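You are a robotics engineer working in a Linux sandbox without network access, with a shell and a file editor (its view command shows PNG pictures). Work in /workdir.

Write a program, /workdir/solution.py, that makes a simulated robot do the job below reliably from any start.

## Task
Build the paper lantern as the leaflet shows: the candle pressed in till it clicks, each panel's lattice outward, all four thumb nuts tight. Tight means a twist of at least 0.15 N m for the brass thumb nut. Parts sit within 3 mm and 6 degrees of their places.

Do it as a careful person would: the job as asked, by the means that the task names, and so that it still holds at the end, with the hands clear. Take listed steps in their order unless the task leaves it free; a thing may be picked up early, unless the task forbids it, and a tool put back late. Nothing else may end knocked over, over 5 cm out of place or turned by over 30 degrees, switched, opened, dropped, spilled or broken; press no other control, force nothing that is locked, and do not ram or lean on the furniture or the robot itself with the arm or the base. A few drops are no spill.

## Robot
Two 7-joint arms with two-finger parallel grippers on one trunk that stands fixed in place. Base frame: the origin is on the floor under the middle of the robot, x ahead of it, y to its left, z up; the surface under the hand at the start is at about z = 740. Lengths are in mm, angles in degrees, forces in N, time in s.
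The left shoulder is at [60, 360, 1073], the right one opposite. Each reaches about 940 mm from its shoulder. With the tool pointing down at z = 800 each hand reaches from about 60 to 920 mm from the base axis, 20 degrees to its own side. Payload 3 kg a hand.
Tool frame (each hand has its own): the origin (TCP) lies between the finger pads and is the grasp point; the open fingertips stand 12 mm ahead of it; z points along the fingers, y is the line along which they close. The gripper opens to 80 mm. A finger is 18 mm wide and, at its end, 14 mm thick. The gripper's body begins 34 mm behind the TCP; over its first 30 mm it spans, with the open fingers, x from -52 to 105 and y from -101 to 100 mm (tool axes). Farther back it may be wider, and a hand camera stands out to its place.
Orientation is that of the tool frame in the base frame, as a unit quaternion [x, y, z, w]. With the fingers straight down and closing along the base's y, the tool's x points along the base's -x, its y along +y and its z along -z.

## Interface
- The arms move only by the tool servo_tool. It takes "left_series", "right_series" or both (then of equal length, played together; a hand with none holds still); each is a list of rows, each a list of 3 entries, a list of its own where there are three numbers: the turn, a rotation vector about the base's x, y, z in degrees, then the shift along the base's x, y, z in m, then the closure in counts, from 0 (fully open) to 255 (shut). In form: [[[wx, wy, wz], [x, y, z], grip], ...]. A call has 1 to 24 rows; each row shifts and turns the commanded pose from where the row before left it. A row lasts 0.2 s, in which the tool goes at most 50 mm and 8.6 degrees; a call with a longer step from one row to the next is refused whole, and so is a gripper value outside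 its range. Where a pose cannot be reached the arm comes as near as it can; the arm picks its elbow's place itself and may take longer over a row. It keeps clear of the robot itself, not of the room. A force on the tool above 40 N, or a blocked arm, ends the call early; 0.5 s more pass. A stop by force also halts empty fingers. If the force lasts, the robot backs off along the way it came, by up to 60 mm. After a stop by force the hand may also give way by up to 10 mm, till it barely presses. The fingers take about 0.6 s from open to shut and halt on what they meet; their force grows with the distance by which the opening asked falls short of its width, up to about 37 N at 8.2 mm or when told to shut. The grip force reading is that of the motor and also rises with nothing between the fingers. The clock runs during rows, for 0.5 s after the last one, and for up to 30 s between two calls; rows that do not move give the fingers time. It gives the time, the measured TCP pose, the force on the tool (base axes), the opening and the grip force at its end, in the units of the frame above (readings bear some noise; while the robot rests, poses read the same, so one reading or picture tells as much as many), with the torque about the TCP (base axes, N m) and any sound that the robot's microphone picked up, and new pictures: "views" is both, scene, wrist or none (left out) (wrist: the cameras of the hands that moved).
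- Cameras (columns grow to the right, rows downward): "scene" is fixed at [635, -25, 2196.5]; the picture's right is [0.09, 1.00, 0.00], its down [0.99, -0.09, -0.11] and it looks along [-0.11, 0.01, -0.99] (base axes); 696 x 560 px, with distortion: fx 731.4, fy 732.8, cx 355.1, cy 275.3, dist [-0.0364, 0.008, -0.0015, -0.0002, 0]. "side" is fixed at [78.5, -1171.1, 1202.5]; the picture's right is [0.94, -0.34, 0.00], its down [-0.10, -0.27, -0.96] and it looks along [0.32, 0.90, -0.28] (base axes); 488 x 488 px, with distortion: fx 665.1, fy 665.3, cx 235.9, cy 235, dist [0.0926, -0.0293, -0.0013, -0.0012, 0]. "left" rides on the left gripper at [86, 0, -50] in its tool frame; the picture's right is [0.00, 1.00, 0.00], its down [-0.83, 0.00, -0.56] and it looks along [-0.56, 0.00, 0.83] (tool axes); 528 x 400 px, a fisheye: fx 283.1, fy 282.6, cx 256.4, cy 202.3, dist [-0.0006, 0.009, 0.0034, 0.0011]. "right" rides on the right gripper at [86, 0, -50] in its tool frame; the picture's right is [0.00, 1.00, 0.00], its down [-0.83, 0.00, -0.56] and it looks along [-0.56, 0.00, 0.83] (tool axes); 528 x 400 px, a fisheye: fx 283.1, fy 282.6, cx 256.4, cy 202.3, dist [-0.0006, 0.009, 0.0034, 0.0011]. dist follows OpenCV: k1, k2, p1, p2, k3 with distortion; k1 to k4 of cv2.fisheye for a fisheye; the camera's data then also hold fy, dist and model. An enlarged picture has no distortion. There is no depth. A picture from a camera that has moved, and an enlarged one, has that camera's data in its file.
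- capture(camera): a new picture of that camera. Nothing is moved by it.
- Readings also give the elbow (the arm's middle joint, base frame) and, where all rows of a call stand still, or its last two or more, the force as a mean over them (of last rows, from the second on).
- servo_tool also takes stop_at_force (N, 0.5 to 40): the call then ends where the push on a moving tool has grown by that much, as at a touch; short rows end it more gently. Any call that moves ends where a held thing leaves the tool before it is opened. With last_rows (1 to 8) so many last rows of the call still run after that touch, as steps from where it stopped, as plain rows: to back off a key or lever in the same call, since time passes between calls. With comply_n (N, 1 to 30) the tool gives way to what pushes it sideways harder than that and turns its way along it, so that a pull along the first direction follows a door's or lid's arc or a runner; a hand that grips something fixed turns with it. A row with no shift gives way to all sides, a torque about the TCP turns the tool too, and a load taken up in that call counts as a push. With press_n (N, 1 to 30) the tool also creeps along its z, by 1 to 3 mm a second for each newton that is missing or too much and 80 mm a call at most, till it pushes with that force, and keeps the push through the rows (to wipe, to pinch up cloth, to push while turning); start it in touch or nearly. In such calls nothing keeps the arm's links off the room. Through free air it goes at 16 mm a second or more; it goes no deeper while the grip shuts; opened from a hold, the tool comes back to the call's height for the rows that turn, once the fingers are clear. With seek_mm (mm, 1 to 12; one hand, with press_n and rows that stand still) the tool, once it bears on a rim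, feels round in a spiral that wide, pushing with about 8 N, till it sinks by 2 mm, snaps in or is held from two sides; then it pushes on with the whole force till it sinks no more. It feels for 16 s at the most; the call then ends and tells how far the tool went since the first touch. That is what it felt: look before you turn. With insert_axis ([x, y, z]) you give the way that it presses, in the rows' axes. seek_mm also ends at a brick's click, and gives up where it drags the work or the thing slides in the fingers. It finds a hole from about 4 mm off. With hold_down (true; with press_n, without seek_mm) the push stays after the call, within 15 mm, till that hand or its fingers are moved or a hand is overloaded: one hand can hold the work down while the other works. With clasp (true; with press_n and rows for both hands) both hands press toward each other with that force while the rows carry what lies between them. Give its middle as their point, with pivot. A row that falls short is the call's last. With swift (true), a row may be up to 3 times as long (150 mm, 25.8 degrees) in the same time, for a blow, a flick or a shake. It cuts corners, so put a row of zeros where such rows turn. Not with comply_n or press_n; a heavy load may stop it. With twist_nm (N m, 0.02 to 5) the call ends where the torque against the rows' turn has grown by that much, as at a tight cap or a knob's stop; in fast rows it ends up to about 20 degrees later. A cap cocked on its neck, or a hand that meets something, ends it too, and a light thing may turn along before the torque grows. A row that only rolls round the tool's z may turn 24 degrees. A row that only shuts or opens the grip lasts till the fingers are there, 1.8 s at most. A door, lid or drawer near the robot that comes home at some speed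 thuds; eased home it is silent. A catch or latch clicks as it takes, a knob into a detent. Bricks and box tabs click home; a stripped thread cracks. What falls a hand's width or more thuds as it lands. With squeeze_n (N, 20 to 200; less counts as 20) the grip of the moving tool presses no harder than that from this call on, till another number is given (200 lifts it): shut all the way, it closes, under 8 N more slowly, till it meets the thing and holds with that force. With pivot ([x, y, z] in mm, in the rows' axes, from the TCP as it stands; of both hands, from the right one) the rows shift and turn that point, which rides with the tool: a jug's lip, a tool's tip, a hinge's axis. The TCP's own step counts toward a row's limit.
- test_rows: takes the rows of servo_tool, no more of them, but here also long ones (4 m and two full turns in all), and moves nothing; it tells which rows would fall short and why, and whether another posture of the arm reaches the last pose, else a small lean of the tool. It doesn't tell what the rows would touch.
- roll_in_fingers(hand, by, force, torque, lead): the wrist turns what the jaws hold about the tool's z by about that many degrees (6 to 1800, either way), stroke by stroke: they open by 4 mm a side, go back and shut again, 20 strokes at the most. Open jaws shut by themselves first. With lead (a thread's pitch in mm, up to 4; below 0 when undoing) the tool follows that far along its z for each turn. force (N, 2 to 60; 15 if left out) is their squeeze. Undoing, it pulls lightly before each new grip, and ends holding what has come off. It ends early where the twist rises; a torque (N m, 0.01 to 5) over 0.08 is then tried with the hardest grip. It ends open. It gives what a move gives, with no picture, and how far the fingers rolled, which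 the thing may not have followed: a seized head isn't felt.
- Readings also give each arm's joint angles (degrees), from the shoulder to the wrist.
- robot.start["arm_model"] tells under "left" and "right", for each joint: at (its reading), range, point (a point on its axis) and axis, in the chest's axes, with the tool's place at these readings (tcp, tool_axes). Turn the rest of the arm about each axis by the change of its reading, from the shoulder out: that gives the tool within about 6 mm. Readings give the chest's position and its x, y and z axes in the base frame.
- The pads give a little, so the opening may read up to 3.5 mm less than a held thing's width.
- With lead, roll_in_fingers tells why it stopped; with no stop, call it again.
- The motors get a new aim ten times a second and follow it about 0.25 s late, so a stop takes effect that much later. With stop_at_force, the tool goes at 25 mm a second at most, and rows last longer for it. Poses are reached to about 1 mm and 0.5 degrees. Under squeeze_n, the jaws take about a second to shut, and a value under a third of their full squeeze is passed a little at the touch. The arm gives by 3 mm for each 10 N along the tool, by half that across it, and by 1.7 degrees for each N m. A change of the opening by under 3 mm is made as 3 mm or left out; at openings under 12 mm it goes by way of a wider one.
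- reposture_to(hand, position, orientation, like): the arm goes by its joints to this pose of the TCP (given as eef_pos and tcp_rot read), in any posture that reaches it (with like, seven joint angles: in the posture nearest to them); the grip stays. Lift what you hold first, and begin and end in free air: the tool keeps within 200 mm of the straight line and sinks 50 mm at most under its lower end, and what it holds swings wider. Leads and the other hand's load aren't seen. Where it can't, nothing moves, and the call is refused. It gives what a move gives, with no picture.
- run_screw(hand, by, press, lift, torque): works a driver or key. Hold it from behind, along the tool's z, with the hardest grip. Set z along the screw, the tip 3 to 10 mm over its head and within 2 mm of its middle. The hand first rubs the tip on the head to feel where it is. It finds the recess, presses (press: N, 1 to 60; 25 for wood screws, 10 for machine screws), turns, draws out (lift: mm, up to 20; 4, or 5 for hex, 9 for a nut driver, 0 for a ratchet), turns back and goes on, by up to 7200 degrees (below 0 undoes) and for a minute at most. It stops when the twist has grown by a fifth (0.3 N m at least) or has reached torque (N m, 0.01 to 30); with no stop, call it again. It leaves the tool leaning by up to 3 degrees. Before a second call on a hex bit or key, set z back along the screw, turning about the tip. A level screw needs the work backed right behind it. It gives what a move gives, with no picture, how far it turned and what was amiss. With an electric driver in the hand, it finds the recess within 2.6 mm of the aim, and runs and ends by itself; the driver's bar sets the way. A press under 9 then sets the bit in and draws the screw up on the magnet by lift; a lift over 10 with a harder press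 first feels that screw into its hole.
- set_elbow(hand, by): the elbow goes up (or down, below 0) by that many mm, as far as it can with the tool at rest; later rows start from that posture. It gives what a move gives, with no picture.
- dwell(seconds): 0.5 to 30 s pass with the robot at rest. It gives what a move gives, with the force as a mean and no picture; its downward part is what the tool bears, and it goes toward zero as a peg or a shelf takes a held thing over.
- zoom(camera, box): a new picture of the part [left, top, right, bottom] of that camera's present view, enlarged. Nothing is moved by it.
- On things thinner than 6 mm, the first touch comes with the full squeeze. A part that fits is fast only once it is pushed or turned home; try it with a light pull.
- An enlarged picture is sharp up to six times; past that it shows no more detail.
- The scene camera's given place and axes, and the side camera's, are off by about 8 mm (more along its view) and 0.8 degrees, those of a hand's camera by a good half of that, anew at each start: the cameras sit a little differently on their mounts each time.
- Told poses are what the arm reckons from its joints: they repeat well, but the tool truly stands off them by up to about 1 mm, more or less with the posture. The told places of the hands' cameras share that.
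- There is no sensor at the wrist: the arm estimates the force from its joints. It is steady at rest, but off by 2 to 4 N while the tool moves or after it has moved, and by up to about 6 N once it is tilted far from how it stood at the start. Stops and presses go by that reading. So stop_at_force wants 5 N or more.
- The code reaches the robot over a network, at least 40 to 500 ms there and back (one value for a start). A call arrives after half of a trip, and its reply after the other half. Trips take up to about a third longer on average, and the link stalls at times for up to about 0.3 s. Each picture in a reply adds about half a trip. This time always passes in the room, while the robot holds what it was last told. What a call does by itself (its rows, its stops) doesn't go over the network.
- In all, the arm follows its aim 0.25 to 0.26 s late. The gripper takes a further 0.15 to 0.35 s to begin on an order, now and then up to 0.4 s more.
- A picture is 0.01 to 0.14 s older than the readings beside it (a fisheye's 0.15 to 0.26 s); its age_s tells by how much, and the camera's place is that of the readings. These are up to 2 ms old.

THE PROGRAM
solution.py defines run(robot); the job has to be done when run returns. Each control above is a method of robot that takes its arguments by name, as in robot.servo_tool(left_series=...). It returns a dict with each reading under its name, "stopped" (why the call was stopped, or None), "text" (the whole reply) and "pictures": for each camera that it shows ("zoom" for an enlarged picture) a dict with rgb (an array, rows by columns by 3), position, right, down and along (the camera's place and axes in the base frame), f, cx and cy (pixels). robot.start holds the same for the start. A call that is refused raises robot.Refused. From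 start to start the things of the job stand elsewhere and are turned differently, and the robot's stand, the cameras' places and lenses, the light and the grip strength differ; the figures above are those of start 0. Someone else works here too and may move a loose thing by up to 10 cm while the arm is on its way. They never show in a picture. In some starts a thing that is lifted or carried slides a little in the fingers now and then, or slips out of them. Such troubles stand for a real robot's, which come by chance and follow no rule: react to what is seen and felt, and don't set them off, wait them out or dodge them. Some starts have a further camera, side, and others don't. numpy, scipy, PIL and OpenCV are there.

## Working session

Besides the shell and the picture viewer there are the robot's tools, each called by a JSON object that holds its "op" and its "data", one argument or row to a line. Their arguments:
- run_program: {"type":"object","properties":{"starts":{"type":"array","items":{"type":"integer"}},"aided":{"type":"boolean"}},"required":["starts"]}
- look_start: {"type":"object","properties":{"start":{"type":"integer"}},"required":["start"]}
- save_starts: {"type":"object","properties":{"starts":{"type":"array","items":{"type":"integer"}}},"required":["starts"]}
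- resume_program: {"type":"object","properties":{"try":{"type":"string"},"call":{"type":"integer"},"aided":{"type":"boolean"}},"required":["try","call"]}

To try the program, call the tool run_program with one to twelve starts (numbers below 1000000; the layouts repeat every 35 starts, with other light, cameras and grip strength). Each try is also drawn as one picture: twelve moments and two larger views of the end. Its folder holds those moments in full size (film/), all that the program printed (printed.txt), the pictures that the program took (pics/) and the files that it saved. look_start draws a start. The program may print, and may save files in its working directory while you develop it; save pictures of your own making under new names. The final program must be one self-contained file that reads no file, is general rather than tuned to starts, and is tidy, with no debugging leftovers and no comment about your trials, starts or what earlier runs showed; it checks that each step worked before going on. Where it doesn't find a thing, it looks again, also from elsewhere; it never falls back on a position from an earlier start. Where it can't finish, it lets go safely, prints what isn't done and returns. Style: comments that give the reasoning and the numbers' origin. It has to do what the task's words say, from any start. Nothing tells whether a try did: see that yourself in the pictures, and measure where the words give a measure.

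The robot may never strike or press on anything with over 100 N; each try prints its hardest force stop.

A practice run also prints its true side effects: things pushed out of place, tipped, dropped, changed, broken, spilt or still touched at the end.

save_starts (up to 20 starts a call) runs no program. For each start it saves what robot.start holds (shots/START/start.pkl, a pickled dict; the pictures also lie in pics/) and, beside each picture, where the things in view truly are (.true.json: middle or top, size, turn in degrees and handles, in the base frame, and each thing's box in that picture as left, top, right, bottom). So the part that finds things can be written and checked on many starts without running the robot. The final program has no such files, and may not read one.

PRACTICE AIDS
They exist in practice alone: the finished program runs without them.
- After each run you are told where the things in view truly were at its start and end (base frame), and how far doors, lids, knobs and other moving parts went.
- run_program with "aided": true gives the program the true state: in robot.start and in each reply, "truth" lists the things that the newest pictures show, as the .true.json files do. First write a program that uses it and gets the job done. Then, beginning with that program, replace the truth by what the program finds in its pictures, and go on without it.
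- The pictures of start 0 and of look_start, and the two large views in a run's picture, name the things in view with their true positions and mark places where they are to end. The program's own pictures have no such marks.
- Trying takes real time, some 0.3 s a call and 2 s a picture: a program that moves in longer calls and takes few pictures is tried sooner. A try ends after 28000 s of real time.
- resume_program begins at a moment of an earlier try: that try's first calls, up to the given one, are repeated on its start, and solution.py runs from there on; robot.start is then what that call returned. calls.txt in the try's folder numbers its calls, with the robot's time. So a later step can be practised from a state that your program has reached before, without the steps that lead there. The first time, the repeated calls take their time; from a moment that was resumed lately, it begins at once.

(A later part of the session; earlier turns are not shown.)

```bash
cd /workdir && sed -n 1,200p runs/034_start21/log.txt | cut -c1-190 | sed -n 45,130p
```

```text
  42     73   search nut(544.0 -109.5 740.0|0.0 0.0 0.0) 0.65
  42     73   fit 3 nut:1.00 | nut(-0.1 -1.1 0.0|7.1 0.0 0.0) 
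  42     73   search nut(638.1 -174.0 740.0|0.0 0.0 0.0) 0.70
  42     73   fit 3 nut:0.97 | nut(-0.3 -0.6 -0.1|-8.6 0.0 0.0) 
  42     73   search nut(670.6 -379.4 740.0|0.0 0.0 0.0) 0.67
  42     73   fit 3 nut:0.97 | nut(-0.3 0.2 -0.1|-6.9 0.0 0.0) 
  42     73   search nut(486.0 -334.4 740.0|0.0 0.0 0.0) 0.61
  42     73   fit 3 nut:1.00 | nut(-0.2 0.2 0.2|3.3 0.0 0.0) 
  42     73 > make_way 
  42     73 > place_base 
  42     73   choose_work_spot   => (465.0 55.0 740.0|-37.0 0.0 0.0)
  45     97   plan     => left base(552.5 4.6 740.0|4.6 0.0 0.0) grip(0.0 0.0 42.5|120.0 0.0 180.0)c0.0 seat(465.0 55.0 740.0|-37.0 0.0 0.0)
  48    103   fit 1 base:0.94 | base(-0.0 1.2 -0.5|0.2 0.0 0.0) 
  48    103   > grasp  left base(552.4 5.8 740.0|4.8 0.0 0.0) grip(0.0 0.0 42.5|120.0 0.0 180.0)c0.0
  50    108     steer 2 miss [ 0.19  0.3  -0.2 ] lag [-1.13  0.72  0.19] q7 7.9 -19 stretch 521
  51    108     fit 1 base:0.94 | base(-0.4 0.4 0.2|-0.1 0.0 0.0) 
  52    110     touch stopped in row 5 (  F [-3.0, 2.0, 1.9] T [-0.18, -0.31, 0.28] o 58.0
  52    110     !! grasp the fingers met something on their way to the base
  53    114 > place_base 
  53    114   choose_work_spot   => (465.0 55.0 740.0|-37.0 0.0 0.0)
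  54    114   plan     => left base(551.9 6.2 740.0|4.8 0.0 0.0) grip(0.0 0.0 42.5|120.0 0.0 180.0)c0.0 seat(465.0 55.0 740.0|-37.0 0.0 0.0)
  57    117   fit 1 base:0.96 | base(0.7 -0.3 -0.4|0.0 0.0 0.0) 
  57    117   > grasp  left base(552.7 5.9 740.0|4.8 0.0 0.0) grip(0.0 0.0 42.5|120.0 0.0 180.0)c0.0
  59    122     steer 2 miss [ 0.16 -0.26 -0.6 ] lag [ 0.29 -1.31 -1.34] q7 7.7 -19 stretch 523
  60    122     fit 1 base:0.95 | base(-0.9 0.1 -0.2|-0.1 0.0 0.0) 
  62    125     shut 43.7 30.8
  62    125   grasp => [0. 0. 1.]
  64    127   fit 1 base:0.94 | base(-0.6 0.8 -0.6|-0.1 -0.2 -0.2) 
  64    127   gauge_load  left base(551.8 6.1 764.7|4.6 -0.1 0.0) => True
  64    127   > put  left base(551.8 6.1 764.7|4.6 -0.1 0.0) seat(465.0 55.0 740.0|-37.0 0.0 0.0)
  64    127     > lower  left base(551.8 6.1 764.7|4.6 -0.1 0.0) seat(465.0 55.0 740.0|-37.0 0.0 0.0) 0 0
  66    130       steer 1 miss [-0.63 -0.25  0.83] lag [ 0.78 -2.1  -0.54] q7 -24.1 -60 stretch 426
  67    132       touch stopped in row 6 (  F [-1.2, 3.8, -6.0] T [-0.44, -0.29, 0.22] o 43.9
  67    132       sink_to left (465.2 54.9 777.7|83.1 -0.2 -179.9) 6 => 4.17
  67    132     lower => True
  67    132   > release  left base(466.0 54.4 739.2|-37.0 0.1 0.3) seat(465.0 55.0 740.0|-37.0 0.0 0.0)
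  70    137   fit 1 base:1.00 | base(1.8 -1.0 -0.3|-0.0 0.0 0.0) 
  70    137   > calibrate  left
  80    154     fit 5 base:0.98 | base(0.2 0.2 0.0|-0.0 0.0 0.0) camera(0.2 0.0 0.0|0.1 -0.1 0.0) 
  80    154     fit 1 fingertips:1.00 | camera(0.0 0.0 -0.0|-0.0 0.0 0.0) 
  80    154     fit 5 base:0.98 | base(0.0 0.0 0.0|-0.0 0.0 0.0) camera(0.0 0.0 -0.0|-0.0 -0.0 0.0) 
  80    154     fit 1 fingertips:1.00 | camera(0.0 -0.0 -0.0|-0.0 0.0 0.0) 
  82    162   > calibrate  right
  92    180     fit 5 base:0.97 | base(0.5 -1.0 0.0|-0.1 0.0 0.0) camera(-0.1 0.0 -0.0|-0.1 0.0 0.0) 
  92    180     fit 1 fingertips:1.00 | camera(-0.0 0.0 -0.0|-0.0 0.0 -0.0) 
  92    180     fit 5 base:0.97 | base(0.0 0.0 0.0|-0.0 0.0 0.0) camera(-0.0 0.0 -0.0|0.0 0.0 0.0) 
  92    180     fit 1 fingertips:1.00 | camera(-0.0 -0.0 0.0|-0.0 0.0 0.0) 
  92    180 > fit_candle 
  92    180   > look_over  right candle(717.1 -250.9 758.0|9.6 90.0 0.0)  
  95    188     fit 1 candle:1.00 | candle(0.5 1.8 1.2|0.0 0.0 -0.3) 
  95    188     wick_turn  candle(718.0 -248.9 758.0|9.9 90.0 0.0)  => 0
  95    188   look_over => 0
  95    188   !! plan no grip takes the candle to its place
  95    188   > move_aside  
  96    188     plan     => right candle(718.0 -248.9 758.0|9.9 90.0 0.0) grip(-1.0 0.0 27.5|0.0 90.0 0.0)c0.0 seat(592.8 -283.9 758.0|8.1 90.0 0.0)
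  99    193     fit 1 candle:1.00 | candle(0.7 -0.2 -0.4|-0.0 0.0 0.1) 
  99    193     > grasp  right candle(717.7 -249.2 758.0|9.8 90.0 0.0) grip(-1.0 0.0 27.5|0.0 90.0 0.0)c0.0
 101    196       steer 2 miss [-0.29 -0.11  0.44] lag [-0.33  0.66  0.63] q7 -32.1 0 stretch 612
 103    199       shut 34.9 22.4
 103    199     grasp => [0. 0. 1.]
 105    201     fit 1 candle:1.00 | candle(1.0 0.0 1.0|-0.1 -0.9 0.1) 
 105    201     gauge_load  right candle(717.8 -249.4 781.9|3.7 89.2 -6.2) => True
 105    201     > put  right candle(717.8 -249.4 781.9|3.7 89.2 -6.2) seat(592.8 -283.9 758.0|8.1 90.0 0.0)
 105    201       > lower  right candle(717.8 -249.4 781.9|3.7 89.2 -6.2) seat(592.8 -283.9 758.0|8.1 90.0 0.0) 0 0
 107    204         steer 1 miss [-0.15 -0.71 -0.13] lag [0.68 0.04 0.66] q7 -42.4 0 stretch 487
 108    206         touch stopped in row 7 (  F [-0.5, -1.4, 0.1] T [0.12, -0.13, 0.27] o 34.9
 108    206         sink_to right (618.6 -280.2 754.9|-171.8 -0.9 179.9) 6 => 4.57
 108    206       lower => True
 108    206     > release  right candle(593.4 -283.2 757.6|-146.5 89.8 -154.6) seat(592.8 -283.9 758.0|8.1 90.0 0.0)
 111    212 > fit_candle 
 111    212   > look_over  right candle(592.8 -283.9 758.0|8.1 90.0 0.0)  
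 113    213     fit 1 candle:1.00 | candle(0.2 -1.3 0.1|-0.0 0.0 0.2) 
 113    213     wick_turn  candle(593.0 -285.2 758.0|8.0 90.0 0.0)  => 0
 113    213   look_over => 0
 114    213   plan     => right candle(593.0 -285.2 758.0|8.0 90.0 0.0) grip(-1.0 0.0 35.0|180.0 45.0 180.0)c0.0 seat(465.9 52.0 772.5|52.8 0.0 0.0)
 117    219   fit 1 candle:0.99 | candle(-0.1 -0.5 -0.1|-0.0 0.0 0.0) 
 117    219   > grasp  right candle(593.0 -285.7 758.0|7.9 90.0 0.0) grip(-1.0 0.0 35.0|180.0 45.0 180.0)c0.0
 120    223     steer 3 miss [ 0.21 -0.52  0.24] lag [ 0.77  0.1  -1.06] q7 -24.4 0 stretch 663
 122    226     shut 35.6 24.4
 122    226   grasp => [0. 0. 1.]
 124    228   fit 1 candle:1.00 | candle(0.2 -0.0 -0.7|0.0 -0.4 0.2) 
 124    228   gauge_load  right candle(592.8 -287.1 782.5|-10.5 89.5 -18.2) => True
 124    228   > put  right candle(592.8 -287.1 782.5|-10.5 89.5 -18.2) seat(465.9 52.0 772.5|52.8 0.0 0.0)
 124    228     > lower  right candle(592.8 -287.1 782.5|-10.5 89.5 -18.2) seat(465.9 52.0 772.5|52.8 0.0 0.0) 0 0
 126    233       fit 1 candle:0.67 base:0.91 | base(-0.4 0.6 -1.2|0.1 0.0 0.0) candle(-1.4 -0.3 0.0|0.0 0.5 -0.1) 
 126    233       line_up  right candle(464.1 49.9 794.5|52.7 0.7 -0.0) seat(466.0 52.7 772.5|52.9 0.0 0.0) => True True
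```

```bash
cd /workdir && grep -n "test_rows" runs/034_start49/log.txt | cut -c1-400 | head -5; head -c 1500 runs/034_start49/calls.txt; echo; grep -n "roll" runs/034_start21/log.txt runs/034_start31/log.txt | cut -c1-230 | head -24
```

```text
165: 162    308   test_rows right hand would fall short: row 7, 8 (row 7: joint 1 at its end (1 is at the shoulder); short by 3.0 mm and 0.0 degrees; another posture of the arm reaches the last pose)
166: 163    308   test_rows right hand would fall short: row 7, 13 (row 7: joint 1, 7 at its end (1 is at the shoulder); short by 56.0 mm and 2.0 degrees; another posture of the arm reaches the last pose)
189: 184    337   test_rows right hand would fall short: row 7, 8 (row 7: joint 1 at its end (1 is at the shoulder); short by 7.0 mm and 1.0 degrees; another posture of the arm reaches the last pose)
190: 185    337   test_rows right hand would fall short: row 5, 6, 10, 11, 12 (row 5: joint 1, 7 at its end (1 is at the shoulder); short by 8.0 mm and 4.0 degrees; another posture of the arm reaches the last pose)
191: 186    337   test_rows right hand would fall short: row 7, 8, 9 (row 7: joint 1 at its end (1 is at the shoulder); short by 58.0 mm and 28.0 degrees; another posture of the arm reaches the last pose)
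1 2.9 s servo_tool
2 5.0 s servo_tool
3 5.2 s capture
4 7.4 s servo_tool
5 7.6 s capture
6 10.1 s servo_tool
7 10.3 s capture
8 15.3 s servo_tool
9 18.2 s servo_tool
10 18.4 s capture
11 20.7 s servo_tool
12 20.9 s capture
13 23.4 s servo_tool
14 23.6 s capture
15 30.2 s servo_tool
16 33.2 s servo_tool
17 33.4 s zoom
18 36.4 s servo_tool
19 36.6 s zoom
20 40.0 s servo_tool
21 40.2 s zoom
22 43.6 s servo_tool
23 43.8 s zoom
24 47.2 s servo_tool
25 47.4 s zoom
26 50.9 s servo_tool
27 51.0 s zoom
28 57.0 s servo_tool
29 58.3 s servo_tool
30 60.2 s servo_tool
31 64.7 s servo_tool
32 64.9 s zoom
33 67.7 s servo_tool
34 67.9 s zoom
35 71.4 s servo_tool
36 71.5 s zoom
37 75.0 s servo_tool
38 75.1 s zoom
39 78.5 s servo_tool
40 78.7 s zoom
41 82.1 s servo_tool
42 82.3 s zoom
43 97.3 s servo_tool
44 98.8 s servo_tool
45 99.1 s test_rows
46 100.3 s servo_tool
47 105.2 s servo_tool
48 105.4 s zoom
49 109.2 s servo_tool
50 110.2 s servo_tool
51 110.6 s capture
52 112.5 s servo_tool
53 114.4 s servo_tool
54 116.1 s servo_tool
55 116.2 s capture
56 120.3 s servo_tool
57 121.4 s servo_tool
58 123.5 s servo_tool
59 124.8 s servo_tool
60 127.9 s servo_tool
61 128.1 s zoom
62 131.1 s servo_tool
63 131.3 s zoom
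64 134.7 s servo_tool
65 134.9 s zoom
66 138.3 s servo_tool
67 138.4 s zoom
68 141.9 s servo_tool
69 142.1 s zoom
70 145.5 s servo_tool
71 145.7 s zoom
72 152.2 s servo_tool
73 153.8 s servo_tool
74 158.1 s servo_tool
75 158.3 s zoom
76 161.7 s servo_tool
77 161.9 s zoom
78 165.3 s servo
runs/034_start21/log.txt:418: 444    756     roll None 720.0 6 [453.8, 135.7, 937.9] F [0.5, -1.2, 1.0] T [0.09, 0.15, 0.08] None
runs/034_start21/log.txt:420: 446    809     roll None 720.0 6 [454.3, 136.1, 928.4] F [1.6, -1.4, 2.5] T [0.1, 0.02, 0.21] None
runs/034_start21/log.txt:421: 447    861     roll None 720.0 6 [455.1, 136.2, 926.6] F [-0.4, -1.8, 2.6] T [0.12, -0.06, 0.13] None
runs/034_start21/log.txt:422: 448    889     roll the twist at the wrist rose to the torque asked for 290.0 4 [455.5, 136.7, 926.5] F [0.3, -1.2, 2.9] T [0.08, -0.11, 0.09] None
runs/034_start21/log.txt:448: 488   1006     roll None 720.0 6 [381.1, 40.1, 938.7] F [0.2, -1.9, 1.9] T [0.13, 0.04, 0.32] None
runs/034_start21/log.txt:450: 490   1058     roll None 720.0 6 [381.7, 40.9, 928.1] F [0.1, -1.8, 1.6] T [0.09, 0.1, 0.21] None
runs/034_start21/log.txt:451: 491   1110     roll None 720.0 6 [382.5, 41.1, 926.8] F [0.6, -1.4, 1.0] T [-0.07, 0.12, 0.24] None
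runs/034_start21/log.txt:452: 492   1169     roll None 720.0 6 [382.2, 42.0, 927.5] F [1.2, -2.1, 1.8] T [0.11, 0.1, 0.28] None
runs/034_start21/log.txt:455: 510   1242     roll None 720.0 6 [382.2, 41.2, 928.0] F [-0.3, -1.9, 2.5] T [0.13, -0.01, 0.08] None
runs/034_start21/log.txt:481: 554   1354     roll None 720.0 6 [478.2, -32.3, 936.9] F [1.9, -1.0, 1.7] T [-0.1, 0.23, 0.13] None
runs/034_start21/log.txt:483: 556   1406     roll None 720.0 6 [477.2, -32.5, 928.9] F [0.2, -2.1, 0.9] T [0.23, -0.04, 0.16] None
runs/034_start21/log.txt:484: 557   1458     roll None 720.0 6 [476.6, -31.5, 927.5] F [0.7, -2.5, 2.6] T [0.26, 0.12, 0.31] None
runs/034_start21/log.txt:485: 558   1524     roll None 720.0 6 [477.4, -31.6, 927.1] F [-0.3, -0.4, 2.2] T [-0.01, -0.04, 0.22] None
runs/034_start21/log.txt:510: 599   1625     roll None 720.0 6 [550.2, 61.7, 936.9] F [1.2, -1.3, 1.8] T [0.06, 0.2, 0.29] None
runs/034_start21/log.txt:512: 601   1678     roll None 720.0 6 [549.3, 61.5, 929.1] F [1.8, 0.0, 2.0] T [0.07, 0.43, 0.18] None
runs/034_start21/log.txt:513: 602   1730     roll None 720.0 6 [549.4, 61.7, 927.6] F [0.7, -2.4, 2.4] T [0.12, 0.19, 0.24] None
runs/034_start21/log.txt:514: 603   1787     roll None 720.0 6 [550.0, 61.2, 928.1] F [0.8, -4.0, 3.7] T [0.31, 0.09, 0.27] None
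runs/034_start21/log.txt:517: 621   1830     roll the twist at the wrist rose to the torque asked for 95.0 4 [550.0, 61.8, 927.2] F [-0.1, -1.0, 1.8] T [0.09, -0.09, 0.16] None
runs/034_start31/log.txt:373: 404    735     roll None 720.0 6 [477.3, 57.1, 938.6] F [0.6, 0.2, -2.6] T [0.01, 0.01, 0.11] None
runs/034_start31/log.txt:375: 406    786     roll None 720.0 6 [476.7, 55.7, 927.8] F [-1.6, 0.5, -1.9] T [-0.03, -0.26, 0.03] None
runs/034_start31/log.txt:376: 407    838     roll None 720.0 6 [475.6, 56.1, 927.1] F [0.2, 1.2, 0.2] T [0.04, 0.02, 0.02] None
runs/034_start31/log.txt:377: 408    867     roll the twist at the wrist rose to the torque asked for 257.0 4 [476.9, 54.4, 927.2] F [-1.5, 0.3, -2.4] T [-0.01, -0.04, 0.1] None
runs/034_start31/log.txt:402: 449    964     roll None 720.0 5 [431.7, 219.1, 936.7] F [-1.3, 0.7, -2.5] T [-0.04, -0.03, 0.02] None
runs/034_start31/log.txt:404: 451   1016     roll None 720.0 5 [430.1, 218.7, 927.8] F [-1.7, -0.6, -2.5] T [0.15, -0.16, -0.11] None
```

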